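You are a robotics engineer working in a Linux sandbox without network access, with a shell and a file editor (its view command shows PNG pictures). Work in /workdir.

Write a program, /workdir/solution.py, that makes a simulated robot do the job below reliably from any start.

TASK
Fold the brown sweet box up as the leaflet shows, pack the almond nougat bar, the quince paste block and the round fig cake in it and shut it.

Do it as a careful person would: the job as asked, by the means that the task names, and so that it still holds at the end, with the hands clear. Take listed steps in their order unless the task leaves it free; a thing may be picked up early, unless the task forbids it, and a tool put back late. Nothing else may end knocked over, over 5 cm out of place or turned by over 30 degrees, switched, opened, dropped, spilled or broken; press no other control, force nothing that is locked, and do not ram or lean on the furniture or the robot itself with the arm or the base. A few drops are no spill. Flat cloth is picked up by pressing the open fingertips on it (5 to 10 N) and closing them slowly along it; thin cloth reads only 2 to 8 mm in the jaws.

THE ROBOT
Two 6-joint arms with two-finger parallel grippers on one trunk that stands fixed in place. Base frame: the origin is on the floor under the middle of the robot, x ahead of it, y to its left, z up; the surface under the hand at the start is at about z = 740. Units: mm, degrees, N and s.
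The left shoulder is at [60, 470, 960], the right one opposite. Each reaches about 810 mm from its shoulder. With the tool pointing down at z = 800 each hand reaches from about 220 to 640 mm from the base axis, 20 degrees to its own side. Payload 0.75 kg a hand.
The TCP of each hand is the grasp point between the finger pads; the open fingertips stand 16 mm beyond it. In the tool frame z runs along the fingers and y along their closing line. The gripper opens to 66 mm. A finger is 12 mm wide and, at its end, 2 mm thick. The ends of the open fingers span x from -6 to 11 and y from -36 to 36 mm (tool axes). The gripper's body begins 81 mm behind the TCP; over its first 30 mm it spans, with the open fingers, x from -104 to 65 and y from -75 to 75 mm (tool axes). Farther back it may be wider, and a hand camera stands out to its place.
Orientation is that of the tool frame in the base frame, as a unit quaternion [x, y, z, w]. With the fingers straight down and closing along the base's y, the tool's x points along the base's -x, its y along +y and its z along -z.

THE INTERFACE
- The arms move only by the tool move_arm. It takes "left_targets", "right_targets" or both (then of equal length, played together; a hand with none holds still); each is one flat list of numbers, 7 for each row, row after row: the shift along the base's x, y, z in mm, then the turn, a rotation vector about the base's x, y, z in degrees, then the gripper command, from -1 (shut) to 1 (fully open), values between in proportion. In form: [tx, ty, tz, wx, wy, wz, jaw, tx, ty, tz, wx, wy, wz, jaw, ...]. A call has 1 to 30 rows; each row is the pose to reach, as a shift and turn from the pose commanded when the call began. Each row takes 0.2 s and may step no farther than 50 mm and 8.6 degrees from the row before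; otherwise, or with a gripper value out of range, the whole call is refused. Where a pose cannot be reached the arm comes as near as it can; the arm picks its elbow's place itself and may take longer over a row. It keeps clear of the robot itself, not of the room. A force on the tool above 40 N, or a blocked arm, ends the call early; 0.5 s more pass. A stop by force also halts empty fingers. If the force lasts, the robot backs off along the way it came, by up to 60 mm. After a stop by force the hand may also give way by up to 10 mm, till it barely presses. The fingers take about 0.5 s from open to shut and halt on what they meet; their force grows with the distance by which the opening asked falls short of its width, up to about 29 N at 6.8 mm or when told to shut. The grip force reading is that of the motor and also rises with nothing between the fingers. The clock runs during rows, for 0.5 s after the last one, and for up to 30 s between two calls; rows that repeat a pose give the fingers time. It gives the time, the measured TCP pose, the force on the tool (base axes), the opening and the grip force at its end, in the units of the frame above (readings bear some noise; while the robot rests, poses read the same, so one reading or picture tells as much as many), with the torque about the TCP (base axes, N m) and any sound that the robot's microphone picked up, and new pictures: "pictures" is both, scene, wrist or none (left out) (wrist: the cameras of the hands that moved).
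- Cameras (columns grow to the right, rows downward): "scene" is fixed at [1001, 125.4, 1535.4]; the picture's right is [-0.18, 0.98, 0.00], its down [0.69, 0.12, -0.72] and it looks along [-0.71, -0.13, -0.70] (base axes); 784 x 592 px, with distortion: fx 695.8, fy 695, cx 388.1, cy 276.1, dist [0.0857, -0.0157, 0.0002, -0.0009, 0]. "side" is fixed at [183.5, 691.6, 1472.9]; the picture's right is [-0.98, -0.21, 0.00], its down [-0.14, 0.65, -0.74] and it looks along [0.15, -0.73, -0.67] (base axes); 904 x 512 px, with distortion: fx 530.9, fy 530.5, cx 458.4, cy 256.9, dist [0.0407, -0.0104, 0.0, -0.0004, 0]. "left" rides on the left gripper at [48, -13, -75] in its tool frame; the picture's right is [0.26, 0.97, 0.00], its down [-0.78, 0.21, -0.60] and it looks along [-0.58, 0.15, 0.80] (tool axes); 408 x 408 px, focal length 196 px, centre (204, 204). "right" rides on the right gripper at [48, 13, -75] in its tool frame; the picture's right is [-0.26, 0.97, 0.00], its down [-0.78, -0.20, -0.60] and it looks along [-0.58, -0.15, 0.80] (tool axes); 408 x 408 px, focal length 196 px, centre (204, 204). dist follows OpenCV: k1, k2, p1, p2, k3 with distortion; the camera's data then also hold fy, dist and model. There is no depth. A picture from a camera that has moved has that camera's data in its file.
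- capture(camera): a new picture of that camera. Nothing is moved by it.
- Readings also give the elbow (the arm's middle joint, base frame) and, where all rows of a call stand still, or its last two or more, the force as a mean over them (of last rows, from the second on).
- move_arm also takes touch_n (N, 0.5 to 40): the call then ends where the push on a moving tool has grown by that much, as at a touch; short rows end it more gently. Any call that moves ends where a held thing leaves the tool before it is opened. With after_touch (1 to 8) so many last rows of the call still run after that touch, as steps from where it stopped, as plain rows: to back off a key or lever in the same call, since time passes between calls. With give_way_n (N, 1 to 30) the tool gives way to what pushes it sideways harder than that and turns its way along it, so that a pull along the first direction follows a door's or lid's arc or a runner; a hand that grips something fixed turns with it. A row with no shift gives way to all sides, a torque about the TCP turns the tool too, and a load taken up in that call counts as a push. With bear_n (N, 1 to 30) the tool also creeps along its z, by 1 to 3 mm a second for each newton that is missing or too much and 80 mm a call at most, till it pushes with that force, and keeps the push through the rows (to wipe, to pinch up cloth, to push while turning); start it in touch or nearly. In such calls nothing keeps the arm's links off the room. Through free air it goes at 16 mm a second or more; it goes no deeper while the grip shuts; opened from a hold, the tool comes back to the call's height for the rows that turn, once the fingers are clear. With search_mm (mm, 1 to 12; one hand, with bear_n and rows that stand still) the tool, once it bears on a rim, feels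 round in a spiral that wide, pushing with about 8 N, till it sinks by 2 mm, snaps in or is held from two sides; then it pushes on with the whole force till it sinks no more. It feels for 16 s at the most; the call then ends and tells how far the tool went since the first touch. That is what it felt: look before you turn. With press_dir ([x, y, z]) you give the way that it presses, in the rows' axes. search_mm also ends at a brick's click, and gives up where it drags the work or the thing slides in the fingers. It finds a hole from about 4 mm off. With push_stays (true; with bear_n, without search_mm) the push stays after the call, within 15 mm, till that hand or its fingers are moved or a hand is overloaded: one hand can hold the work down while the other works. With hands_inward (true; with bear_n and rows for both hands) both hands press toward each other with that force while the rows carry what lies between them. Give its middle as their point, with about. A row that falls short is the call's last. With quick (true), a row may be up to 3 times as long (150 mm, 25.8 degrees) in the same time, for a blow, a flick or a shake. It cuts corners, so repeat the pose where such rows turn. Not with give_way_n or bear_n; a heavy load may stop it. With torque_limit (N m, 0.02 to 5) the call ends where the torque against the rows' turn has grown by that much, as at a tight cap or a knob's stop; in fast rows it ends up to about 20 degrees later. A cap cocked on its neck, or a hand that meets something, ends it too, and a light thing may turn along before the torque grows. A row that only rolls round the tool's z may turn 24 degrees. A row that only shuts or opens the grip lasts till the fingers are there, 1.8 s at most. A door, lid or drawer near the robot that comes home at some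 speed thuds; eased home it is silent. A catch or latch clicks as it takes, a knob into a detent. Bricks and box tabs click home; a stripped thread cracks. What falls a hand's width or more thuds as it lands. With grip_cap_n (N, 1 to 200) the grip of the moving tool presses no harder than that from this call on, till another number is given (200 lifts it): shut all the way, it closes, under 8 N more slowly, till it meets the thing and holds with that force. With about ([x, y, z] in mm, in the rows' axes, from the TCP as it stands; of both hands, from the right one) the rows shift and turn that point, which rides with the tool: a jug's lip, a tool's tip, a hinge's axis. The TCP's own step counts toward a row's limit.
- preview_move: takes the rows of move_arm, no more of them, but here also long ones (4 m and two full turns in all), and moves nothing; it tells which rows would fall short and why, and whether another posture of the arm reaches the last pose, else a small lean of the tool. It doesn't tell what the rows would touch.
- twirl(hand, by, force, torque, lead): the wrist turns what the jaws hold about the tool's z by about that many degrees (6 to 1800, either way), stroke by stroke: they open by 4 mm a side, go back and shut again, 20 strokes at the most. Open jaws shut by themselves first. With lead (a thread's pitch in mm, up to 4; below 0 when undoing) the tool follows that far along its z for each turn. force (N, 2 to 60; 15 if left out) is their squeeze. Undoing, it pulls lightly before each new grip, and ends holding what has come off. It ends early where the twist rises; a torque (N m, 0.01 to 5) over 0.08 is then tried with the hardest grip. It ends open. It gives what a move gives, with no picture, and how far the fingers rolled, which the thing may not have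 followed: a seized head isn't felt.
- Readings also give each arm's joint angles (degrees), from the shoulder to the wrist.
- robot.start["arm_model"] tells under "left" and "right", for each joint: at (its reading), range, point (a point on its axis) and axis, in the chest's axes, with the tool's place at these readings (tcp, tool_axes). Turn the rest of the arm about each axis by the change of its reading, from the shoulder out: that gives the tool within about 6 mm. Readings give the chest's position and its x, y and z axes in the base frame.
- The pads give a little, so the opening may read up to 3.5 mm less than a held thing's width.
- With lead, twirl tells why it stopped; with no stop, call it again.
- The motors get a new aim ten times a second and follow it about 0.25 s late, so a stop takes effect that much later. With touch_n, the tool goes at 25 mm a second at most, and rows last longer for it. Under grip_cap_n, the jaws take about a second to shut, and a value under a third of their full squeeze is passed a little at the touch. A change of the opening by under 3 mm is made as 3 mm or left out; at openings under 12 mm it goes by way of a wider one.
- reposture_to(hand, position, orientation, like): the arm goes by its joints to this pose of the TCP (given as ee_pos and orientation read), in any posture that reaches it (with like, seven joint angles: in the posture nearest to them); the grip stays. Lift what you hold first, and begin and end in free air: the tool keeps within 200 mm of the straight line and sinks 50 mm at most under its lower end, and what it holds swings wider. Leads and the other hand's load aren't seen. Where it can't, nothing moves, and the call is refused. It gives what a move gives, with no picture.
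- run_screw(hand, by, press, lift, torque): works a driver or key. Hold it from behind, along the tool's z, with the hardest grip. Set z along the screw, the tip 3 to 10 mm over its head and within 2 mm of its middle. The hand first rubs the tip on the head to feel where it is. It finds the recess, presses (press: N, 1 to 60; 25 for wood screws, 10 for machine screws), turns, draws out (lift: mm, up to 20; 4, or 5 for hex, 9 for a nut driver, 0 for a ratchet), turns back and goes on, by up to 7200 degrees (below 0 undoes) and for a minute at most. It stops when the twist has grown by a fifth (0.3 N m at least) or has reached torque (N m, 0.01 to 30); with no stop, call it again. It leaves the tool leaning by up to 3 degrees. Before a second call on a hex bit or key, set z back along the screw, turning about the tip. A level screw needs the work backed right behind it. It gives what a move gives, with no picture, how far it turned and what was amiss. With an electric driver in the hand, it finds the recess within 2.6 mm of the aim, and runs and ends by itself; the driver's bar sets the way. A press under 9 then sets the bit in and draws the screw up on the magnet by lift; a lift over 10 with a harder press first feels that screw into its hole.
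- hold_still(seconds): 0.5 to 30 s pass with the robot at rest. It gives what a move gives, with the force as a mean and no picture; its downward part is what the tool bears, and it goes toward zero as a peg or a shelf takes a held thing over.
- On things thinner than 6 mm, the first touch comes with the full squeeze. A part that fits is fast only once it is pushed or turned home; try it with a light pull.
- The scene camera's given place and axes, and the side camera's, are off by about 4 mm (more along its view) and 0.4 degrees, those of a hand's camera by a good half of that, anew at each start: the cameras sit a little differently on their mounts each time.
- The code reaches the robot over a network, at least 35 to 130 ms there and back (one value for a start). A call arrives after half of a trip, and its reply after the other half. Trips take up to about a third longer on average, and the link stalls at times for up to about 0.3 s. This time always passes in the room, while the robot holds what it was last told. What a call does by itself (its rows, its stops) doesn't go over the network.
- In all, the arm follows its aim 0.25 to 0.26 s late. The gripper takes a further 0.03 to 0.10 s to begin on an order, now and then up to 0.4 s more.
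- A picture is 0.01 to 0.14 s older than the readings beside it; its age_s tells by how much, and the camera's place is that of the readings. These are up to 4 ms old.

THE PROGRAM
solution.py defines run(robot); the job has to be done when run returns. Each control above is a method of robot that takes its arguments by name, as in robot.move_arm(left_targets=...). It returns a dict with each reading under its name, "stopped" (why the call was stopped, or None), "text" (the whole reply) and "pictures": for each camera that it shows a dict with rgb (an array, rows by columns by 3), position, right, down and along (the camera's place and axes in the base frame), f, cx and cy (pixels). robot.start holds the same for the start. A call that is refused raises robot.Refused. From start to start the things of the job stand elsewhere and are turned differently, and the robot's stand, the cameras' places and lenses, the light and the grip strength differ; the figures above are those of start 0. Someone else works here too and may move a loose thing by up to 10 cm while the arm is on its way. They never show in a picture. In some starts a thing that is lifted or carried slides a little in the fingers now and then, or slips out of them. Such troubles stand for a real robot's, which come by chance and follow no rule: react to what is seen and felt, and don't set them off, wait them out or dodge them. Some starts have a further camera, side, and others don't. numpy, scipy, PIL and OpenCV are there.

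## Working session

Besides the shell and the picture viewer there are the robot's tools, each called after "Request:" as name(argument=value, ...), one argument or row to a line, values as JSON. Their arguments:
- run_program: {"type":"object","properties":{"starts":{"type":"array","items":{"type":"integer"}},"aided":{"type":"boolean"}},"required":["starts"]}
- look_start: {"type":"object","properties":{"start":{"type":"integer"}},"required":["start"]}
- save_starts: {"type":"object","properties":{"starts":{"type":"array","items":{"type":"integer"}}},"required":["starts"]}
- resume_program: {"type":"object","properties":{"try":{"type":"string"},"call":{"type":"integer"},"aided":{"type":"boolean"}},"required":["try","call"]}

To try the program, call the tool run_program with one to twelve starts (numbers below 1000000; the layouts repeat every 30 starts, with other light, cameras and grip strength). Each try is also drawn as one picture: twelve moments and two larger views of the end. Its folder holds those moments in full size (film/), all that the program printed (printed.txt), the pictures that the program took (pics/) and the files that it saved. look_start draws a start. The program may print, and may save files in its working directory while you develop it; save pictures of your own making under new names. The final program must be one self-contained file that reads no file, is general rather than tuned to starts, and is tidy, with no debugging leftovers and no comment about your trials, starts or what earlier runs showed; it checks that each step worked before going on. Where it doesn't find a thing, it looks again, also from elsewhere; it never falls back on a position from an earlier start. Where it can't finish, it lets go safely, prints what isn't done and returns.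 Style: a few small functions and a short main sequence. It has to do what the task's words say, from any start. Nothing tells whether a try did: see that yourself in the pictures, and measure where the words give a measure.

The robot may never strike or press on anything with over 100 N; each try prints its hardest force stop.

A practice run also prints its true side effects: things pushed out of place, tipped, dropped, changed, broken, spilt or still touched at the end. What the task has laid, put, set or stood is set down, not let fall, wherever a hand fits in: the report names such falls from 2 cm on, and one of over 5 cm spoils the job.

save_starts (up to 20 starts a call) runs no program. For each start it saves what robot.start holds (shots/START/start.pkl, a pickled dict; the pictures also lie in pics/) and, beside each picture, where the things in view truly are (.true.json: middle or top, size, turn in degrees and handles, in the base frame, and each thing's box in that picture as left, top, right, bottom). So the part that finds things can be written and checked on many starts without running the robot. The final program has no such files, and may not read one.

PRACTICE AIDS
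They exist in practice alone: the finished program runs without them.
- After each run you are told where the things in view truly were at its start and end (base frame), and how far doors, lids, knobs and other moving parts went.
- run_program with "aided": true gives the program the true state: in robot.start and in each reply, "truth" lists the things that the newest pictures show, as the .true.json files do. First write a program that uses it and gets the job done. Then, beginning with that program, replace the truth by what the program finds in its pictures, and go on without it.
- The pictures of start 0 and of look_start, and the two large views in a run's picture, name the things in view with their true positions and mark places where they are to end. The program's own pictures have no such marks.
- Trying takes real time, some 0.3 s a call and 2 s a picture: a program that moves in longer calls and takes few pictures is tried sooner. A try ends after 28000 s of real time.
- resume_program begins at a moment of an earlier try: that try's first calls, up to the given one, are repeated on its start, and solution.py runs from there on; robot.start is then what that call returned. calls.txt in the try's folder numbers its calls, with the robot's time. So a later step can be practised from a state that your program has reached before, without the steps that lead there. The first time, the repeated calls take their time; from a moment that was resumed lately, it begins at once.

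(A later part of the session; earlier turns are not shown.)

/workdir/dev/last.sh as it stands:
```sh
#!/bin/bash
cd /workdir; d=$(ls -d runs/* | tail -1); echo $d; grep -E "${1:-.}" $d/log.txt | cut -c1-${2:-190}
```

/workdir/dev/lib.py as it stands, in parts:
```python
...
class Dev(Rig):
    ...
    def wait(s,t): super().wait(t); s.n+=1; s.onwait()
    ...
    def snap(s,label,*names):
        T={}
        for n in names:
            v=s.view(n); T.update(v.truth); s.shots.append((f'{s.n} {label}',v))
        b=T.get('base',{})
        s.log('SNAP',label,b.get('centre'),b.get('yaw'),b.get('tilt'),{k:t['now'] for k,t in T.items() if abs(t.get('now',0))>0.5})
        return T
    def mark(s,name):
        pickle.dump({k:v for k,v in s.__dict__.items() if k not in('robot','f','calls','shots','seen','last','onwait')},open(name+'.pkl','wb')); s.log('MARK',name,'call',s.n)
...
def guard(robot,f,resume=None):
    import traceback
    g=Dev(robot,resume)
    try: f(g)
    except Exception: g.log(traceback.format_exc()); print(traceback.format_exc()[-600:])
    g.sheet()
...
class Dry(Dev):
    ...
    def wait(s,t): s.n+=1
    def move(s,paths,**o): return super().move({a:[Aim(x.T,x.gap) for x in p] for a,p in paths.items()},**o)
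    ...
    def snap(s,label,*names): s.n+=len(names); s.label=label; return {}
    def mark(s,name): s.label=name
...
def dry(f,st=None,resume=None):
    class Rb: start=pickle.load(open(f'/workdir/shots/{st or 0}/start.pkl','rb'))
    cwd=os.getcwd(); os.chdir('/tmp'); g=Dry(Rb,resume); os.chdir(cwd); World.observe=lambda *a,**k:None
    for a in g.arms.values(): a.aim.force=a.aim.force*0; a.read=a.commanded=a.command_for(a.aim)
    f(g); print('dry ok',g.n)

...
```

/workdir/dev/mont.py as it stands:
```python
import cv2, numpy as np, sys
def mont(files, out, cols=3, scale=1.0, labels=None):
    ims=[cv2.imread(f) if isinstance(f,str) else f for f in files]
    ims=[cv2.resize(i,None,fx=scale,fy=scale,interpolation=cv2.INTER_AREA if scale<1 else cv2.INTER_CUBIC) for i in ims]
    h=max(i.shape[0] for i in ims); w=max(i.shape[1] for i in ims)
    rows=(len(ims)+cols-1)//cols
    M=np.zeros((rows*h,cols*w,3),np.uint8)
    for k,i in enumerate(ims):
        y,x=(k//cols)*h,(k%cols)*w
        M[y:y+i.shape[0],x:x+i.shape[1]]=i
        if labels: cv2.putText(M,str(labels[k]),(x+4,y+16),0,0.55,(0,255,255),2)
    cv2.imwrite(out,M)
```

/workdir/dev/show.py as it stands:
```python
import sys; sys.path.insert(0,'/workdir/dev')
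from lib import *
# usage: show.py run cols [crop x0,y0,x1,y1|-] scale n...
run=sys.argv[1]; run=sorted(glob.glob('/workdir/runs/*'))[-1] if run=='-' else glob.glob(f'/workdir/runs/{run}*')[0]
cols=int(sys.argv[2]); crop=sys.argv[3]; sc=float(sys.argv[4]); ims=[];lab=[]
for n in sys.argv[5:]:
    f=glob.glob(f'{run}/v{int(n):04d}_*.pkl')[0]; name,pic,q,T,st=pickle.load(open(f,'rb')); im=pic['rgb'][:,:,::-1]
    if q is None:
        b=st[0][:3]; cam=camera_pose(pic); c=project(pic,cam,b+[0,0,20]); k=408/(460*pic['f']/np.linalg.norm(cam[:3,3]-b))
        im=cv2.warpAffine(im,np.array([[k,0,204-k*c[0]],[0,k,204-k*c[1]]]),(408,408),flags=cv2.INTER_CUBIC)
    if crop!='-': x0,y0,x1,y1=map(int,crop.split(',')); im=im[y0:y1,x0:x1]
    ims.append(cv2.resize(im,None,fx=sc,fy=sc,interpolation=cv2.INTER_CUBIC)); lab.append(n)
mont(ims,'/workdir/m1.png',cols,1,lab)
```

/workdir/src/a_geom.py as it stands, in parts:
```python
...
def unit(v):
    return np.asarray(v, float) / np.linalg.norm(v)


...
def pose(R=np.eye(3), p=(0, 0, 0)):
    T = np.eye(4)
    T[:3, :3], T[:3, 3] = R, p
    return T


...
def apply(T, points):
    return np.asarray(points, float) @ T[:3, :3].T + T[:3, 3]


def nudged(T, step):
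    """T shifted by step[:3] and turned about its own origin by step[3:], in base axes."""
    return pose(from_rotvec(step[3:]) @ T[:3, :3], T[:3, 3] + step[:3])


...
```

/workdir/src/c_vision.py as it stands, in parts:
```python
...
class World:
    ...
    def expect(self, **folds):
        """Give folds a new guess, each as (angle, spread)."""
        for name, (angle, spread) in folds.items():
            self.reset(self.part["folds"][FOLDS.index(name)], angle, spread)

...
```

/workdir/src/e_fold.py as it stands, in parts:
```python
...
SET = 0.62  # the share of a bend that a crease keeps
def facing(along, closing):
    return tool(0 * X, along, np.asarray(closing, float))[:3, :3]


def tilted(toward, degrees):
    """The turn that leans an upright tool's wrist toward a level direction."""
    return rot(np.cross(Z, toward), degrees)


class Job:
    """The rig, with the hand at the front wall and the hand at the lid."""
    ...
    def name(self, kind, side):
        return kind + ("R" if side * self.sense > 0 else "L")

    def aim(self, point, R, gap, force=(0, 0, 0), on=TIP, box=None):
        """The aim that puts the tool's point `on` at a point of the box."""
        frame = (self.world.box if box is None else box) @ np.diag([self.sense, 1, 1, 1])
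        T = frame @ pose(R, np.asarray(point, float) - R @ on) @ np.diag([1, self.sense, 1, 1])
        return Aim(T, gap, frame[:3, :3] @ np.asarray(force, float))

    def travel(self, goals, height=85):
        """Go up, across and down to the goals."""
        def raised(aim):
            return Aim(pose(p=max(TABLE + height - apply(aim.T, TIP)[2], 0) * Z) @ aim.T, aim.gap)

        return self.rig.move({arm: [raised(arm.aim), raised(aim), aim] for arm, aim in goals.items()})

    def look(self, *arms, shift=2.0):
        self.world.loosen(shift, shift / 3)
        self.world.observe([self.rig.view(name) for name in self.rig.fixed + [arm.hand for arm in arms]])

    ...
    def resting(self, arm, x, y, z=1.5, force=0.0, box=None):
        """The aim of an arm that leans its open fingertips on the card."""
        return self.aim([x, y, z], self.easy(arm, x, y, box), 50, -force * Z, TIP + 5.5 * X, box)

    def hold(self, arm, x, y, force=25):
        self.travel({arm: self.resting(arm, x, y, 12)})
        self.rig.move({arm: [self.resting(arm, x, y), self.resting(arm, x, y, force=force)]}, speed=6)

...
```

```bash
cd /workdir
python - <<'EOF'
import re
s=open('/workdir/src/e_fold.py').read()
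i=s.index('    def hold(self')
s=s[:i]+'''    def other(self, arm):
        return self.lidder if arm is self.fronter else self.fronter

    def hold(self, arm, x, y, force=28):
        self.travel({arm: self.resting(arm, x, y, 12)})
        self.rig.move({arm: [self.resting(arm, x, y), self.resting(arm, x, y, force=force)]}, speed=6)

    def park(self, arm):
        side = np.sign(arm.chain.points[0][1])
        self.travel({arm: Aim(pose(DOWN, [340, side * 340, 900]), OPEN)})

    def work(self, arm, aims, **options):
        """Take one hand through its aims while the other, which holds the card down, leans against its push."""
        holder = self.other(arm)
        held = [Aim(holder.aim.T, holder.aim.gap, [*(-0.6 * aim.force[:2]), holder.aim.force[2]]) for aim in aims]
        return self.rig.move({arm: aims, holder: held}, **options)

    def slide(self, x, y, yaw, spots):
        """Drag the blank to a place, with the hands pressing on it at these spots."""
        start, end = self.world["box"].copy(), np.array([x, self.sense * y, 90 + self.sense * (yaw - 90)])
        step = np.zeros(6)
        step[[0, 1, 5]] = end - start[[0, 1, 5]]
        step[5] = (step[5] + 180) % 360 - 180
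        boxes = [nudged(self.world.box, step * share) for share in np.linspace(0, 1.15, 5)]
        paths = {}
        for arm, spot in spots.items():
            aims = [self.resting(arm, *spot, box=box) for box in boxes]
            way = unit(apply(aims[-1].T, TIP) - apply(aims[0].T, TIP) + 1e-6)
            paths[arm] = [aims[0]] + [Aim(aim.T, aim.gap, 9 * (0.4 * way - Z)) for aim in aims] + [
                aims[-1], self.resting(arm, *spot, 12, box=boxes[-1])]
        self.travel({arm: self.resting(arm, *spot, 12) for arm, spot in spots.items()})
        self.rig.move(paths, speed=10)
        self.world.x[self.world.part["box"]] += step
        self.look(*spots, shift=10)

    def swing(self, arm, crease, out, width, beside):
        """Get a finger pad under the edge of a flat panel; gives the aim for each angle and radius of its swing.

        One corner of the fingertip lifts the edge by friction as the hand rolls about the other,
        which stays on the table. A twist then hands the edge over to the pad above that lower corner.
        """
        closing, hinge = np.cross(beside, Z), np.cross(out, Z)
        corner = TIP + (closing @ out) * OPEN / 2 * Y + 6 * X

        def at(angle, radius, push=0, lift=0, lean=13, roll=22, yaw=-3, above=0):
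            R = rot(np.cross(beside, out), yaw) @ tilted(out, lean) @ tilted(beside, roll) @ facing(-Z, closing)
            panel = rot(hinge, angle)
            return self.aim(crease + panel @ (radius * out - CARD / 2 * Z) + above * Z, R, OPEN,
                            panel @ (lift * Z - push * out), corner)

        self.travel({arm: at(0, width + 9, 0, 0, 7, -3, 12, 12)})
        self.work(arm, [at(0, width + off, push, -press, 7, -3, 12, 0.6)
                        for off, push, press in ((9, 0, 0), (8, 0, 3), (2, 4, 3), (1, 13, 3))]
                  + [at(0, width + 2, 13, -3, 7, 28, 12), at(0, width - 1, 13, -3, 13, 28, -6)], speed=4)
        return at

    def raised(self, at, width, angles, grip):
        """The aims of a swing in which the fingertip creeps from the panel's edge to the radius `grip`."""
        return [at(angle, np.interp(angle, [10, 90], [width, grip]), np.interp(angle, [30, 60], [9, 0]), 3,
                   above=np.interp(angle, [30, 70], [-5, 0])) for angle in angles]

    def crease(self, arm, fold, crease, out, width, beside, bend):
        """Bend a flat panel well past upright and hold it there, so that it springs back to upright."""
        at = self.swing(arm, np.array(crease, float), out, width, beside)
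        self.work(arm, self.raised(at, width, np.linspace(12, 60, 5), width - 11), speed=6)
        self.rig.snap("raised", arm.hand)
        self.work(arm, self.raised(at, width, np.linspace(75, bend, 7), width - 11), speed=8)
        self.rig.wait(3)
        self.rig.snap("bent", arm.hand)
        self.work(arm, [at(angle, width - 9) for angle in np.linspace(bend - 15, 70, 5)], speed=12)
        self.world.expect(**{fold: (SET * (bend - 14), 6)})

    def side_wall(self, side):
        self.hold(self.lidder, -40 * side, 45)
        self.look(self.lidder)
        self.crease(self.fronter, self.name("side", side), [91.5 * side, -55, 0], side * X, 53, -Y, 148)
        self.world.expect(**{self.name(ear, side): (-3, 4) for ear in ("earF", "earB")})
        self.look(self.fronter)

    def ear(self, arm, side, end, bend=135):
        """Take an ear loosely between the fingers and turn it round its crease, well past square."""
        def at(angle, gap, z=20):
            turn = rot(Z, side * end * angle)
            return self.aim([side * 91.5, end * 93, z] + turn @ (42 * end * Y), turn @ rot(Z, -90 * side * end) @ DOWN, gap)

        self.travel({arm: at(0, 50)})
        self.work(arm, [at(0, 7)], rest=2)
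        self.work(arm, [at(angle, 7) for angle in np.linspace(15, bend, 9)])
        self.rig.wait(2)
        self.rig.snap("ear", arm.hand, "scene")
        self.work(arm, [at(bend - 25, 10), at(85, 20), at(80, 40), at(80, 40, 85)])
        self.world.expect(**{self.name("earF" if end < 0 else "earB", side): (70, 8)})


'''
open('/workdir/src/e_fold.py','w').write(s)
EOF
cat > solution.py <<'EOF'
import sys; sys.path.insert(0,'/workdir/dev')
from lib import *
def main(g):
    j=Job(g); F,H=j.fronter,j.lidder; g.world.expect(sideR=(0,.1))
    spots={F:(0,-150),H:(0,200)}
    j.slide(370,-100,0,spots)
    j.side_wall(1); g.mark('far')
    j.slide(430,-60,0,spots)
    j.side_wall(-1); g.mark('near')
    j.slide(385,0,0,spots); g.mark('mid')
    j.hold(H,0,125,15)
    for side in(1,-1): j.ear(F,side,-1)
    j.look(F); g.mark('earsF')
    j.hold(F,0,-150,15)
    for side in(1,-1): j.ear(H,side,1)
    j.look(H); g.mark('earsB')
    g.snap('end','scene','side')
P='/workdir/runs/018_start19/p2.pkl'
def run(robot): guard(robot,main,P)
if __name__=='__main__': dry(main,19,P)
EOF
python solution.py
```

```text
dry 81 far [('r', [-107.0, -42.0, 15.0]), ('l', [47.0, 33.0, 18.0])] {'rq5': 10, 'hands': 16}
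dry ok 136
```

Request:
resume_program(
  try="018_start19",
  call=46,
  aided=true,
)

```text
start 19: the program ran to its end; ended at 250 s after 90 calls; force stops 0; side effects: sweet box front is still touched; sweet box inner is still touched; picture: runs/021_start19/film.png
truly, at the start (base frame, mm): brown sweet box middle [404.0, -196.0, 741.0], turned -3.0 degrees; almond nougat bar middle [308.0, -535.0, 750.0], turned -124.0 degrees; brown sweet box inside top [404.0, -194.0, 743.0], turned -3.0 degrees; quince paste block middle [447.0, -585.0, 751.0], turned -19.0 degrees; round fig cake middle [399.0, 275.0, 751.0], turned 48.0 degrees; brown sweet box left lid wing middle [307.0, 54.0, 741.0], turned to 0.0 degrees (shut 90.0, open 0.0); brown sweet box left back ear middle [292.0, -68.0, 741.0], turned to 0.0 degrees (shut 90.0, open 0.0); brown sweet box lid middle [415.0, 45.0, 741.0], turned to 0.0 degrees (shut 90.0, open 0.0); brown sweet box back wall middle [409.0, -72.0, 741.0], turned to -0.0 degrees (shut 90.0, open 0.0); brown sweet box left side middle [286.0, -190.0, 741.0], turned to 0.0 degrees (shut 90.0, open 0.0); brown sweet box lid flap middle [420.0, 159.0, 741.0], turned to 0.0 degrees (shut 90.0, open 0.0); brown sweet box right lid wing middle [523.0, 44.0, 741.0], turned to 0.0 degrees (shut 90.0, open 0.0); brown sweet box right back ear middle [527.0, -79.0, 741.0], turned to 0.0 degrees (shut 90.0, open 0.0); brown sweet box inner wall middle [395.0, -378.0, 741.0], turned to -0.0 degrees (shut 90.0, open 0.0); brown sweet box wall top middle [396.0, -349.0, 741.0], turned to -0.0 degrees (shut 90.0, open 0.0); brown sweet box front wall middle [398.0, -319.0, 741.0], turned to -0.0 degrees (shut 90.0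, open 0.0)
truly, at the end (base frame, mm): brown sweet box middle [379.0, -4.0, 742.0], turned -1.0 degrees; almond nougat bar middle [308.0, -535.0, 750.0], turned -124.0 degrees; brown sweet box inside top [379.0, -3.0, 743.0], turned -1.0 degrees; quince paste block middle [447.0, -585.0, 751.0], turned -19.0 degrees; round fig cake middle [398.0, 400.0, 751.0], turned 57.0 degrees; brown sweet box wall top middle [378.0, -158.0, 741.0], turned to -0.1 degrees (shut 90.0, open 0.0); brown sweet box front wall middle [378.0, -128.0, 741.0], turned to 0.0 degrees (shut 90.0, open 0.0); brown sweet box inner wall middle [378.0, -187.0, 741.0], turned to 0.1 degrees (shut 90.0, open 0.0); brown sweet box left back ear middle [312.0, 99.0, 773.0], turned to 71.1 degrees (shut 90.0, open 0.0); brown sweet box right front ear middle [450.0, -106.0, 775.0], turned to 75.4 degrees (shut 90.0, open 0.0); brown sweet box left front ear middle [309.0, -107.0, 773.0], turned to 69.6 degrees (shut 90.0, open 0.0); brown sweet box back wall middle [381.0, 119.0, 742.0], turned to -0.1 degrees (shut 90.0, open 0.0); brown sweet box right back ear middle [452.0, 97.0, 775.0], turned to 72.8 degrees (shut 90.0, open 0.0); brown sweet box left side middle [283.0, -4.0, 768.0], turned to 79.6 degrees (shut 90.0, open 0.0); brown sweet box right side middle [478.0, -5.0, 767.0], turned to 74.7 degrees (shut 90.0, open 0.0); brown sweet box lid middle [382.0, 237.0, 741.0], turned to 0.1 degrees (shut 90.0, open 0.0)
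truly, parts that move: brown sweet box left lid wing turns from 90 (shut) to 0 (open) degrees: 0 at the start, 0 to 0.1 on the way, 0.1 at the end; brown sweet box left back ear turns from 90 (shut) to 0 (open) degrees: 0 at the start, -12.1 to 127.4 on the way, 71.1 at the end; brown sweet box lid turns from 90 (shut) to 0 (open) degrees: 0 at the start, 0 to 0.1 on the way, 0.1 at the end; brown sweet box back wall turns from 90 (shut) to 0 (open) degrees: -0 at the start, -0.1 to -0 on the way, -0.1 at the end; brown sweet box left side turns from 90 (shut) to 0 (open) degrees: 0 at the start, 0 to 140.5 on the way, 79.6 at the end; brown sweet box lid flap turns from 90 (shut) to 0 (open) degrees: 0 at the start, 0 to 0.3 on the way, 0.3 at the end; brown sweet box right lid wing turns from 90 (shut) to 0 (open) degrees: 0 at the start, 0 to 0.1 on the way, 0.1 at the end; brown sweet box right back ear turns from 90 (shut) to 0 (open) degrees: 0 at the start, 0 to 130.2 on the way, 72.8 at the end
```

```bash
cd /workdir && bash dev/last.sh 'LOOK|SNAP|MARK|Error|Fail|reach|sound|stop' 220
```

```text
runs/021_start19
[52 t=85.0 w=12] LOOK box [ 375.6 -100.6    0.1] err [ 4.6 -0.7  0.1] 
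[57 t=91.7 w=22] LOOK box [ 375.6 -100.7    0.1] err [ 4.6 -0.8  0.1] 
[61 t=104.8 w=42] SNAP raised [368.0, -102.0, 741.0] -2.0 0 {'sideR': 51.0}
[64 t=108.4 w=53] SNAP bent [368.0, -102.0, 741.0] -2.0 0 {'sideR': 133.1}
[68 t=114.7 w=60] LOOK box [ 372.7 -102.3   -1.5] err [ 5.  -0.6  0.2] sideR=77/75.0
[68 t=114.7 w=60] MARK far call 68
[74 t=124.8 w=78] LOOK box [418.3 -61.9  -0.9] err [ 4.8 -0.4  0.2] sideR=77/?
[79 t=131.5 w=86] LOOK box [418.1 -61.9  -0.9] err [ 4.6 -0.5  0.2] sideR=77/74.7
[83 t=144.4 w=105] SNAP raised [414.0, -61.0, 741.0] -1.0 0 {'sideL': 55.1, 'sideR': 74.7}
[86 t=148.0 w=116] SNAP bent [414.0, -61.0, 741.0] -1.0 0 {'sideL': 140.5, 'sideR': 74.7, 'earFL': -12.2, 'earBL': -12.1}
[90 t=154.3 w=123] LOOK box [418.5 -61.8  -0.7] err [ 4.7 -0.8  0.2] sideR=77/74.7 sideL=80/79.8 earFL=-5/-0.8 earBL=-9/-0.8
[90 t=154.3 w=123] MARK near call 90
[96 t=164.9 w=142] LOOK box [386.7  -4.3   0.5] err [ 4.5 -0.5  0.2] sideR=77/? sideL=80/? earFL=-6/-0.8 earBL=-9/-0.8
[96 t=164.9 w=142] MARK mid call 96
[104 t=181.7 w=169] SNAP ear [380.0, -5.0, 741.0] -1.0 0 {'earFR': 134.0, 'sideR': 77.1, 'earBL': -0.8, 'sideL': 79.4}
[111 t=200.3 w=199] SNAP ear [380.0, -5.0, 741.0] -1.0 0 {'earFL': 124.3, 'sideL': 81.9, 'earBL': -0.8, 'earFR': 75.4, 'sideR': 73.5}
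[115 t=206.6 w=207] LOOK box [384.3  -5.3  -0.4] err [ 4.8 -0.6  0.2] sideR=77/73.5 earFR=74/75.4 sideL=80/80.0 earFL=65/69.6 earBL=-9/-0.8
[115 t=206.6 w=207] MARK earsF call 115
[123 t=224.2 w=241] SNAP ear [379.0, -4.0, 742.0] -1.0 0 {'earBR': 130.2, 'sideR': 75.7, 'earFR': 75.4, 'earFL': 69.6, 'earBL': -0.8, 'sideL': 80.0}
[130 t=242.8 w=273] SNAP ear [379.0, -4.0, 742.0] -1.0 0 {'earBL': 127.4, 'sideL': 80.4, 'earFR': 75.4, 'earFL': 69.6, 'earBR': 72.8, 'sideR': 74.7}
[134 t=249.1 w=282] LOOK box [383.8  -5.1  -0.4] err [ 4.3 -0.7  0.1] sideR=77/74.7 earFR=74/75.4 earBR=72/72.8 sideL=80/79.6 earFL=65/69.6 earBL=68/71.1
[134 t=249.1 w=282] MARK earsB call 134
[136 t=249.1 w=284] SNAP end [379.0, -4.0, 742.0] -1.0 0 {'earBL': 71.1, 'earFR': 75.4, 'earFL': 69.6, 'earBR': 72.8, 'sideL': 79.6, 'sideR': 74.7}
```

View /workdir/runs/021_start19/sheet.png

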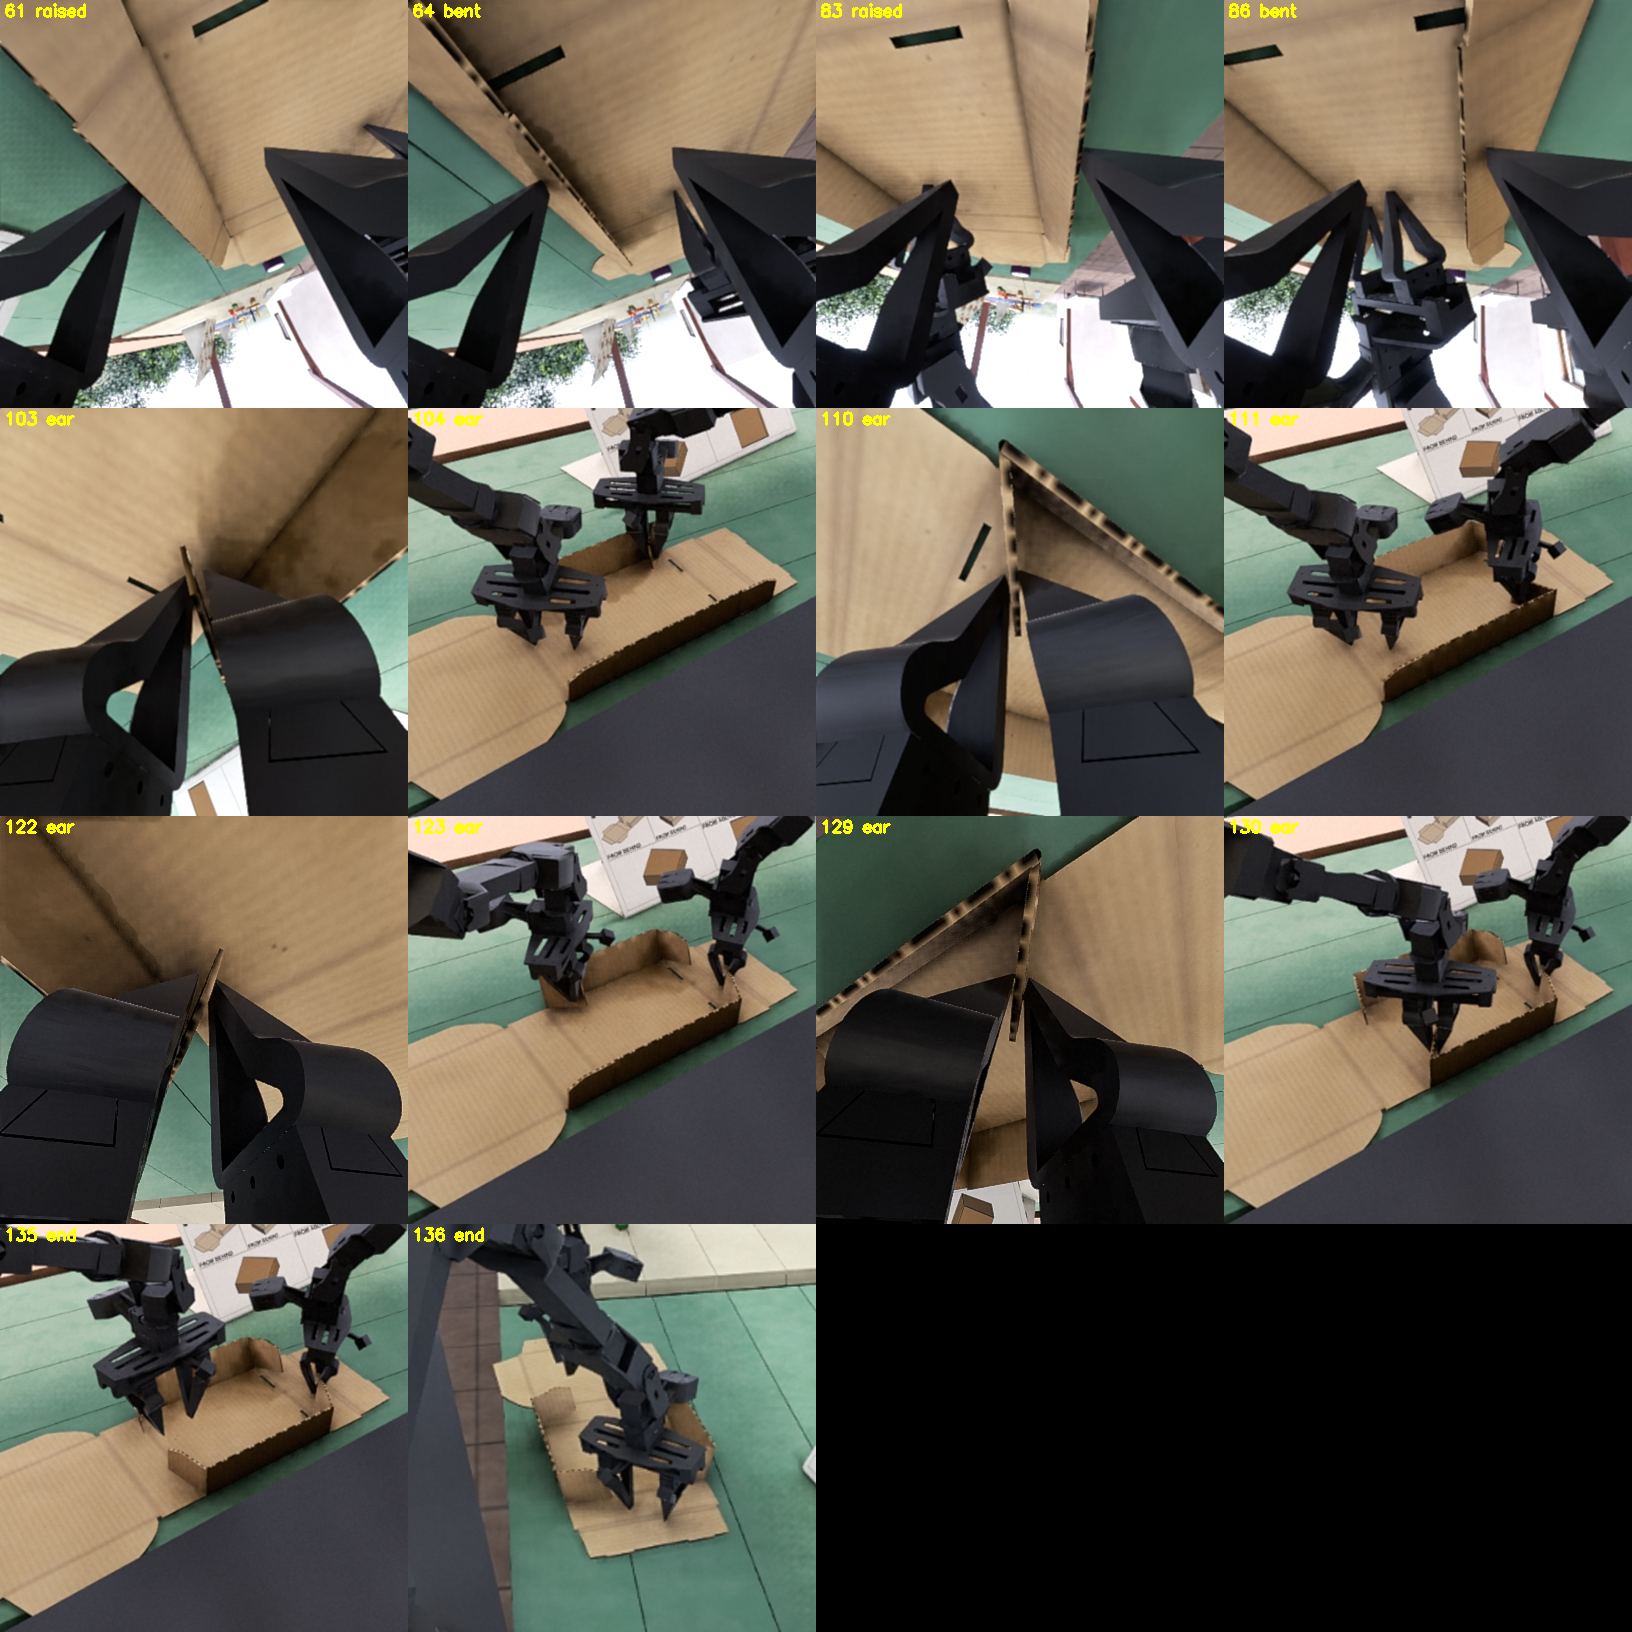

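```bash
cd /workdir
python - <<'EOF'
s=open('/workdir/src/e_fold.py').read().rstrip()+'''

    def front_wall(self):
        at = self.swing(self.fronter, -96.5 * Y, -Y, 112, -X)
        self.work(self.fronter, self.raised(at, 112, np.linspace(6, 90, 12), 98), speed=8)
        self.rig.wait(2)
        self.rig.snap("front", self.fronter.hand, "scene")
        self.work(self.fronter, [at(70, 100), at(50, 104), at(35, 125)], speed=12)
        self.world.expect(front=(45, 8), top=(0, 4), inner=(0, 4))

    def inner_wall(self):
        """One finger rolls the inner wall over and down while the other backs the front wall; then they pinch both."""
        arm = self.fronter

        def at(y, z, lean, gap, push=(0, 0)):
            return self.aim([0, y, z], tilted(-Y, lean) @ DOWN, gap, (0, *push), TIP + gap / 2 * Y)

        self.travel({arm: at(-205, 62, 35, 54)}, 125)
        steps = [at(-150, 75, 35, 54), at(-120, 92, 35, 54), at(-99, 98, 35, 54, (3, 0)), at(-78, 96, 35, 54, (3, -1)),
                 at(-61, 86, 35, 54, (2, -2)), at(-52, 72, 32, 56, (1, -3)), at(-49, 55, 25, 55, (0, -4)),
                 at(-52, 38, 17, 49, (0, -4)), at(-61, 25, 10, 39, (0, -4)), at(-74, 16, 4, 25, (0, -2)), at(-86, 13, 0, 13)]
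        for step in steps:
            self.work(arm, [step], speed=6)
            self.rig.snap("roll", arm.hand)
        self.work(arm, [Aim(steps[-1].T, 0)], rest=5)
        self.rig.snap("pinch", arm.hand)
        self.work(arm, [Aim(steps[-1].T, 40)], rest=3)
        self.work(arm, [at(-73, 90, 0, 40)])


'''
open('/workdir/src/e_fold.py','w').write(s)
EOF
cat > solution.py <<'EOF'
import sys; sys.path.insert(0,'/workdir/dev')
from lib import *
def main(g):
    j=Job(g); F,H=j.fronter,j.lidder
    j.hold(H,0,125)
    j.front_wall(); j.look(F); g.mark('front')
    j.inner_wall()
    g.snap('end','scene','side',F.hand); g.mark('inner')
P='/workdir/runs/021_start19/earsB.pkl'
def run(robot): guard(robot,main,P)
if __name__=='__main__': dry(main,19,P)
EOF
python solution.py
```

```text
dry ok 176
```

Request:
resume_program(
  try="021_start19",
  call=134,
  aided=true,
)

```text
start 19: the program ran to its end; ended at 303 s after 43 calls; force stops 0; side effects: sweet box back is still touched; picture: runs/022_start19/film.png
truly, at the start (base frame, mm): brown sweet box middle [404.0, -196.0, 741.0], turned -3.0 degrees; almond nougat bar middle [308.0, -535.0, 750.0], turned -124.0 degrees; brown sweet box inside top [404.0, -194.0, 743.0], turned -3.0 degrees; quince paste block middle [447.0, -585.0, 751.0], turned -19.0 degrees; round fig cake middle [399.0, 275.0, 751.0], turned 48.0 degrees; brown sweet box left lid wing middle [307.0, 54.0, 741.0], turned to 0.0 degrees (shut 90.0, open 0.0); brown sweet box left back ear middle [292.0, -68.0, 741.0], turned to 0.0 degrees (shut 90.0, open 0.0); brown sweet box lid middle [415.0, 45.0, 741.0], turned to 0.0 degrees (shut 90.0, open 0.0); brown sweet box back wall middle [409.0, -72.0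, 741.0], turned to -0.0 degrees (shut 90.0, open 0.0); brown sweet box left side middle [286.0, -190.0, 741.0], turned to 0.0 degrees (shut 90.0, open 0.0); brown sweet box lid flap middle [420.0, 159.0, 741.0], turned to 0.0 degrees (shut 90.0, open 0.0); brown sweet box right lid wing middle [523.0, 44.0, 741.0], turned to 0.0 degrees (shut 90.0, open 0.0); brown sweet box right back ear middle [527.0, -79.0, 741.0], turned to 0.0 degrees (shut 90.0, open 0.0); brown sweet box inner wall middle [395.0, -378.0, 741.0], turned to -0.0 degrees (shut 90.0, open 0.0); brown sweet box wall top middle [396.0, -349.0, 741.0], turned to -0.0 degrees (shut 90.0, open 0.0); brown sweet box front wall middle [398.0, -319.0, 741.0], turned to -0.0 degrees (shut 90.0, open 0.0)
truly, at the end (base frame, mm): brown sweet box middle [381.0, -4.0, 741.0], turned 0.0 degrees; almond nougat bar middle [308.0, -535.0, 750.0], turned -124.0 degrees; brown sweet box inside top [381.0, -2.0, 743.0], turned 0.0 degrees; quince paste block middle [447.0, -585.0, 751.0], turned -19.0 degrees; round fig cake middle [398.0, 400.0, 751.0], turned 57.0 degrees; brown sweet box back wall middle [381.0, 119.0, 741.0], turned to -0.0 degrees (shut 90.0, open 0.0); brown sweet box inner wall middle [380.0, -102.0, 808.0], turned to 2.1 degrees (shut 90.0, open 0.0); brown sweet box wall top middle [380.0, -125.0, 790.0], turned to 79.8 degrees (shut 90.0, open 0.0); brown sweet box right back ear middle [458.0, 98.0, 777.0], turned to 72.6 degrees (shut 90.0, open 0.0); brown sweet box left back ear middle [302.0, 103.0, 776.0], turned to 63.0 degrees (shut 90.0, open 0.0); brown sweet box front wall middle [380.0, -114.0, 765.0], turned to 59.6 degrees (shut 90.0, open 0.0); brown sweet box right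 front ear middle [456.0, -93.0, 778.0], turned to 99.1 degrees (shut 90.0, open 0.0); brown sweet box left front ear middle [304.0, -92.0, 778.0], turned to 98.9 degrees (shut 90.0, open 0.0); brown sweet box lid middle [381.0, 237.0, 742.0], turned to 0.1 degrees (shut 90.0, open 0.0); brown sweet box right side middle [483.0, -4.0, 766.0], turned to 65.4 degrees (shut 90.0, open 0.0); brown sweet box left side middle [278.0, -4.0, 766.0], turned to 65.8 degrees (shut 90.0, open 0.0)
truly, parts that move: brown sweet box left lid wing turns from 90 (shut) to 0 (open) degrees: 0 at the start, 0 to 0.1 on the way, 0.1 at the end; brown sweet box left back ear turns from 90 (shut) to 0 (open) degrees: 0 at the start, -12.1 to 127.4 on the way, 63 at the end; brown sweet box lid turns from 90 (shut) to 0 (open) degrees: 0 at the start, 0 to 0.2 on the way, 0.1 at the end; brown sweet box back wall turns from 90 (shut) to 0 (open) degrees: -0 at the start, -0.1 to 5.5 on the way, -0 at the end; brown sweet box left side turns from 90 (shut) to 0 (open) degrees: 0 at the start, 0 to 140.5 on the way, 65.8 at the end; brown sweet box lid flap turns from 90 (shut) to 0 (open) degrees: 0 at the start, 0 to 0.3 on the way, 0.3 at the end; brown sweet box right lid wing turns from 90 (shut) to 0 (open) degrees: 0 at the start, 0 to 0.1 on the way, 0.1 at the end; brown sweet box right back ear turns from 90 (shut) to 0 (open) degrees: 0 at the start, 0 to 130.2 on the way, 72.6 at the end
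```

```bash
cd /workdir && bash dev/last.sh 'LOOK|SNAP|MARK|Error|Fail|reach|sound|stop|click' 220
```

```text
runs/022_start19
[143 t=270.8 w=37] SNAP front [380.0, -4.0, 749.0] 0.0 5 {'back': 4.7, 'inner': 5.0, 'top': 14.0, 'earBR': 72.7, 'earBL': 64.4, 'front': 80.5, 'earFR': 86.1, 'earFL': 86.2, 'sideR': 71.5, 'sideL': 72.6}
[147 t=276.5 w=45] LOOK box [386.   -4.6   0.1] err [ 5.6 -0.4  0.2] front=41/42.0 top=7/8.6 inner=6/1.4 sideR=76/71.5 earFR=74/75.4 earBR=72/72.7 sideL=80/72.6 earFL=65/69.6 earBL=68/63.2
[147 t=276.5 w=45] MARK front call 147
[150 t=283.0 w=53] SNAP roll [380.0, -4.0, 741.0] 0.0 0 {'inner': 1.8, 'top': 9.5, 'earBR': 72.7, 'earBL': 63.1, 'front': 54.6, 'earFR': 75.4, 'earFL': 75.4, 'sideR': 71.5, 'sideL': 72.0}
[152 t=284.9 w=57] SNAP roll [380.0, -4.0, 744.0] 0.0 2 {'back': 1.6, 'inner': 2.4, 'top': 10.4, 'earBR': 72.7, 'front': 69.7, 'earBL': 63.1, 'earFR': 81.6, 'earFL': 82.0, 'sideR': 70.7, 'sideL': 72.0}
[154 t=286.6 w=60] SNAP roll [380.0, -4.0, 746.0] 0.0 3 {'back': 2.9, 'inner': 2.7, 'top': 11.2, 'front': 83.2, 'earBR': 72.7, 'earBL': 63.1, 'earFR': 87.0, 'earFL': 87.1, 'sideR': 70.7, 'sideL': 72.0}
[156 t=288.2 w=63] SNAP roll [380.0, -4.0, 747.0] 0.0 3 {'back': 3.0, 'inner': 5.7, 'top': 15.1, 'front': 93.0, 'earBR': 72.7, 'earBL': 63.1, 'earFR': 98.5, 'earFL': 98.8, 'sideR': 70.7, 'sideL': 72.0}
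[158 t=289.7 w=65] SNAP roll [380.0, -4.0, 745.0] 0.0 2 {'back': 1.9, 'top': 26.0, 'inner': 11.8, 'front': 97.8, 'earBR': 72.7, 'earBL': 63.1, 'earFR': 116.0, 'earFL': 117.9, 'sideR': 69.8, 'sideL': 70.9}
[160 t=291.0 w=67] SNAP roll [380.0, -4.0, 741.0] 0.0 0 {'top': 42.4, 'inner': 12.1, 'front': 100.6, 'earBR': 72.7, 'earFR': 126.7, 'earBL': 63.1, 'earFL': 126.9, 'sideR': 68.1, 'sideL': 68.4}
[162 t=292.4 w=70] SNAP roll [380.0, -4.0, 741.0] 0.0 0 {'top': 49.4, 'inner': 14.0, 'front': 104.2, 'earBR': 72.7, 'earBL': 63.0, 'earFR': 144.2, 'earFL': 143.9, 'sideR': 68.7, 'sideL': 70.0}
[164 t=293.8 w=72] SNAP roll [380.0, -4.0, 741.0] 0.0 0 {'top': 50.1, 'inner': 15.2, 'front': 105.1, 'earBR': 72.7, 'earBL': 63.0, 'earFR': 148.5, 'earFL': 146.2, 'sideR': 70.7, 'sideL': 67.6}
[166 t=295.0 w=75] SNAP roll [381.0, -4.0, 741.0] 0.0 0 {'top': 108.7, 'front': 106.8, 'inner': 10.7, 'earBR': 72.7, 'earBL': 63.0, 'earFR': 171.7, 'earFL': 171.8, 'sideR': 65.4, 'sideL': 65.8}
[168 t=296.6 w=78] SNAP roll [381.0, -4.0, 741.0] 0.0 0 {'top': 127.5, 'front': 101.9, 'inner': 5.8, 'earBR': 72.7, 'earBL': 63.0, 'earFR': 171.2, 'earFL': 171.3, 'sideR': 65.4, 'sideL': 65.8}
[170 t=297.9 w=80] SNAP roll [381.0, -4.0, 741.0] 0.0 0 {'top': 141.2, 'front': 95.9, 'inner': -1.2, 'earBR': 72.7, 'earBL': 63.0, 'earFR': 169.6, 'earFL': 169.7, 'sideR': 65.4, 'sideL': 65.8}
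[172 t=299.8 w=84] SNAP pinch [381.0, -4.0, 741.0] 0.0 0 {'top': 141.7, 'front': 95.7, 'inner': -1.5, 'earBR': 72.7, 'earBL': 63.0, 'earFR': 169.5, 'earFL': 169.6, 'sideR': 65.4, 'sideL': 65.8}
[177 t=302.7 w=91] SNAP end [381.0, -4.0, 741.0] 0.0 0 {'inner': 2.1, 'top': 79.8, 'earBR': 72.6, 'earBL': 63.0, 'front': 59.6, 'earFR': 99.2, 'earFL': 98.9, 'sideR': 65.4, 'sideL': 65.8}
[177 t=302.7 w=91] MARK inner call 177
```

```bash
cd /workdir && python dev/show.py - 4 - 0.9 143 156 160 164 168 172 175 176 && grep -E '^\[1(4[89]|[567])' runs/022_start19/log.txt | grep ' r ' | cut -c1-150
```

```text
[148 t=280.3 w=49]   r 12 tip [  -0.8 -227.8   46.2] miss [-0.8 -0.7 -0.3] w 55.5 F [-0.1  0.3  1.5]  
[149 t=283.0 w=53]   r 10 tip [   1.7 -173.9   60. ] miss [ 1.7 -1.8  0.4] w 55.5 F [-1.7 -2.7  1.6]  
[151 t=284.9 w=56]   r 6 tip [   2.2 -144.5   76.4] miss [ 2.2 -2.4 -0.1] w 55.5 F [ 0.8 -1.2 -2.9]  
[153 t=286.6 w=59]   r 5 tip [   1.4 -120.7   83.4] miss [1.4 0.4 0.9] w 55.5 F [-1.9 -3.8  0.3]  
[155 t=288.2 w=62]   r 4 tip [   1.6 -100.9   81.4] miss [ 1.6 -0.8  0.9] w 55.5 F [-2.3 -4.1  1.6]  
[157 t=289.7 w=65]   r 4 tip [  2.  -86.9  70.2] miss [ 2.  -3.8 -0.3] w 55.5 F [-3.2 -6.3  3.6]  
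[159 t=291.0 w=67]   r 3 tip [  1.8 -79.9  56.1] miss [ 1.8 -4.2 -1.1] w 55.5 F [-3.1 -5.9  3.9]  
[161 t=292.4 w=69]   r 3 tip [  2.2 -74.7  50.9] miss [ 2.2 -0.8  7.6] w 55.9 F [-6.3 -7.5 14.2]  
[163 t=293.8 w=72]   r 3 tip [  3.2 -70.9  53.2] miss [ 3.2  4.5 22.3] w 48.3 F [-12.  -15.3  27.2]  
[165 t=295.0 w=74]   r 2 tip [  2.8 -76.4  26. ] miss [2.8 3.8 4.4] w 39.5 F [-1.4 -0.7  5.3]  
[167 t=296.6 w=77]   r 2 tip [  2.7 -79.8  26.7] miss [ 2.7  6.7 11.5] w 26.2 F [-3.4 -2.8 15.7]  
[169 t=297.9 w=80]   r 2 tip [  2.8 -84.3  28.9] miss [ 2.8  8.2 15.9] w 20.9 F [-5.2 -6.  15.2]  
[171 t=299.8 w=83]   r 6 tip [  2.8 -84.5  28.9] miss [ 2.8  8.  15.9] w 20.9 F [-4.4 -4.4 17.9]  
[173 t=301.3 w=86]   r 4 tip [  1.6 -87.9  18.9] miss [1.6 4.6 5.9] w 39.9 F [-1.7 -0.2  2.7]  
[174 t=302.7 w=88]   r 4 tip [  0.  -91.   89.4] miss [ 0.   2.  -0.6] w 39.5 F [ 1.  -0.2 -1.3]  
```

View /workdir/m1.png

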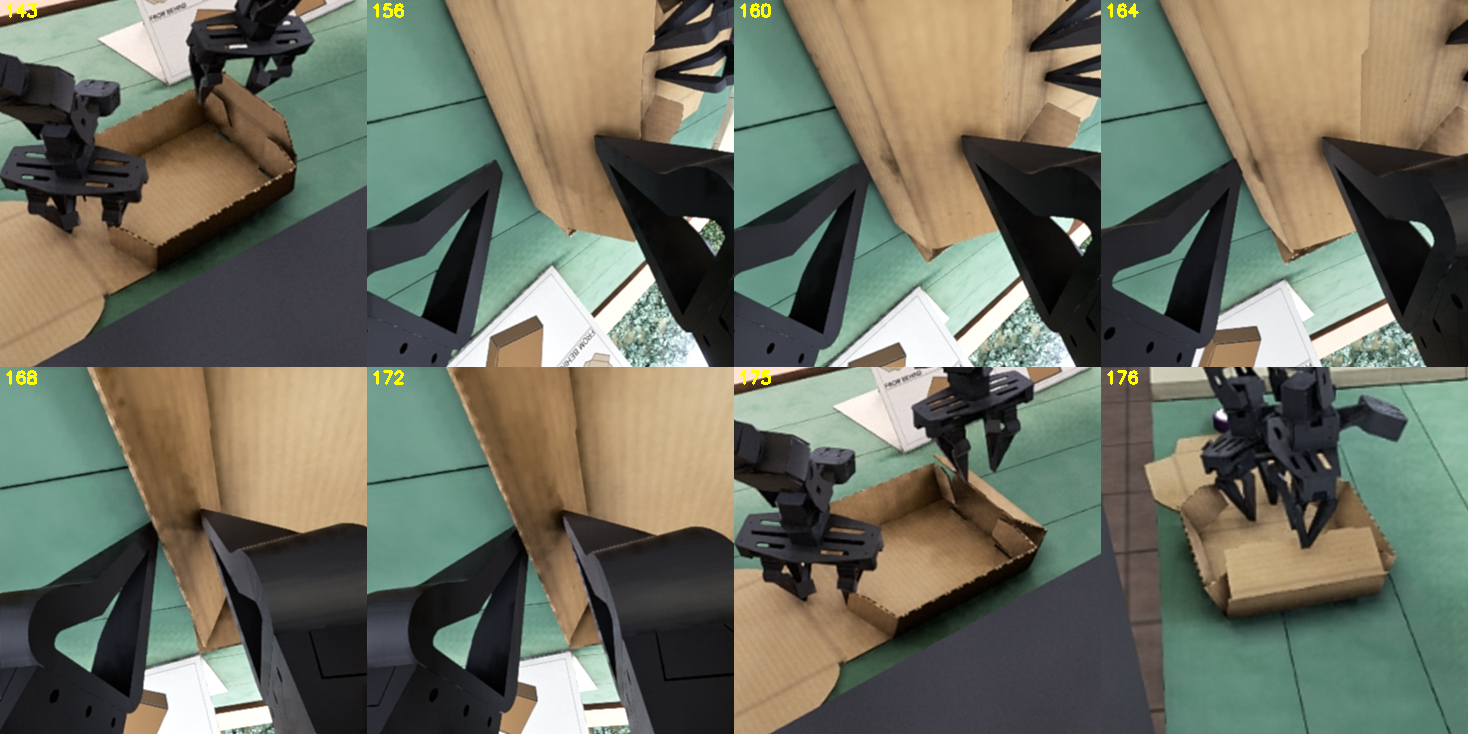

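```bash
cd /workdir
python - <<'EOF'
s=open('/workdir/src/e_fold.py').read()
i=s.index('    def swing(self'); k=s.index('    def raised(self')
s=s[:i]+'''    def pad(self, crease, out, beside):
        """The aims of a finger pad behind a panel of the bottom, for each angle and radius of its swing."""
        closing, hinge = np.cross(beside, Z), np.cross(out, Z)
        corner = TIP + (closing @ out) * OPEN / 2 * Y + 6 * X

        def at(angle, radius, push=0, lift=0, lean=13, roll=22, yaw=-3, above=0):
            R = rot(np.cross(beside, out), yaw) @ tilted(out, lean) @ tilted(beside, roll) @ facing(-Z, closing)
            panel = rot(hinge, angle)
            return self.aim(crease + panel @ (radius * out - CARD / 2 * Z) + above * Z, R, OPEN,
                            panel @ (lift * Z - push * out), corner)

        return at

    def swing(self, arm, crease, out, width, beside):
        """Get a finger pad under the edge of a flat panel.

        One corner of the fingertip lifts the edge by friction as the hand rolls about the other,
        which stays on the table. A twist then hands the edge over to the pad above that lower corner.
        """
        at = self.pad(crease, out, beside)
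        self.travel({arm: at(0, width + 9, 0, 0, 7, -3, 12, 12)})
        self.work(arm, [at(0, width + off, push, -press, 7, -3, 12, 0.6)
                        for off, push, press in ((9, 0, 0), (8, 0, 3), (2, 4, 3), (1, 13, 3))]
                  + [at(0, width + 2, 13, -3, 7, 28, 12), at(0, width - 1, 13, -3, 13, 28, -6)], speed=4)
        return at

'''+s[k:]
open('/workdir/src/e_fold.py','w').write(s)
EOF
cat > solution.py <<'EOF'
import sys; sys.path.insert(0,'/workdir/dev')
from lib import *
def main(g):
    j=Job(g); F,H=j.fronter,j.lidder
    j.hold(H,0,125)
    for side,tests in((-1,((150,6,3),(160,10,3),(170,15,3),(170,15,15),(175,22,3))),(1,((175,15,.5),(175,15,3),(175,15,3)))):
        at=j.pad(np.array([91.5*side,-55,0]),side*X,-Y)
        j.travel({F:at(60,46)})
        for b,f,t in tests:
            j.work(F,[at(a,44,0,np.interp(a,[120,b],[2,f])) for a in np.linspace(80,b,7)],speed=8)
            g.snap(f'bend {b} {f}',F.hand); g.wait(t); g.snap(f'held {t}',F.hand)
            j.work(F,[at(a,44) for a in np.linspace(b-15,65,6)],speed=10); g.snap('rest',F.hand)
    j.park(F); g.mark('sides')
P='/workdir/runs/021_start19/mid.pkl'
def run(robot): guard(robot,main,P)
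if __name__=='__main__': dry(main,19,P)
EOF
python solution.py
```

```text
dry ok 149
```

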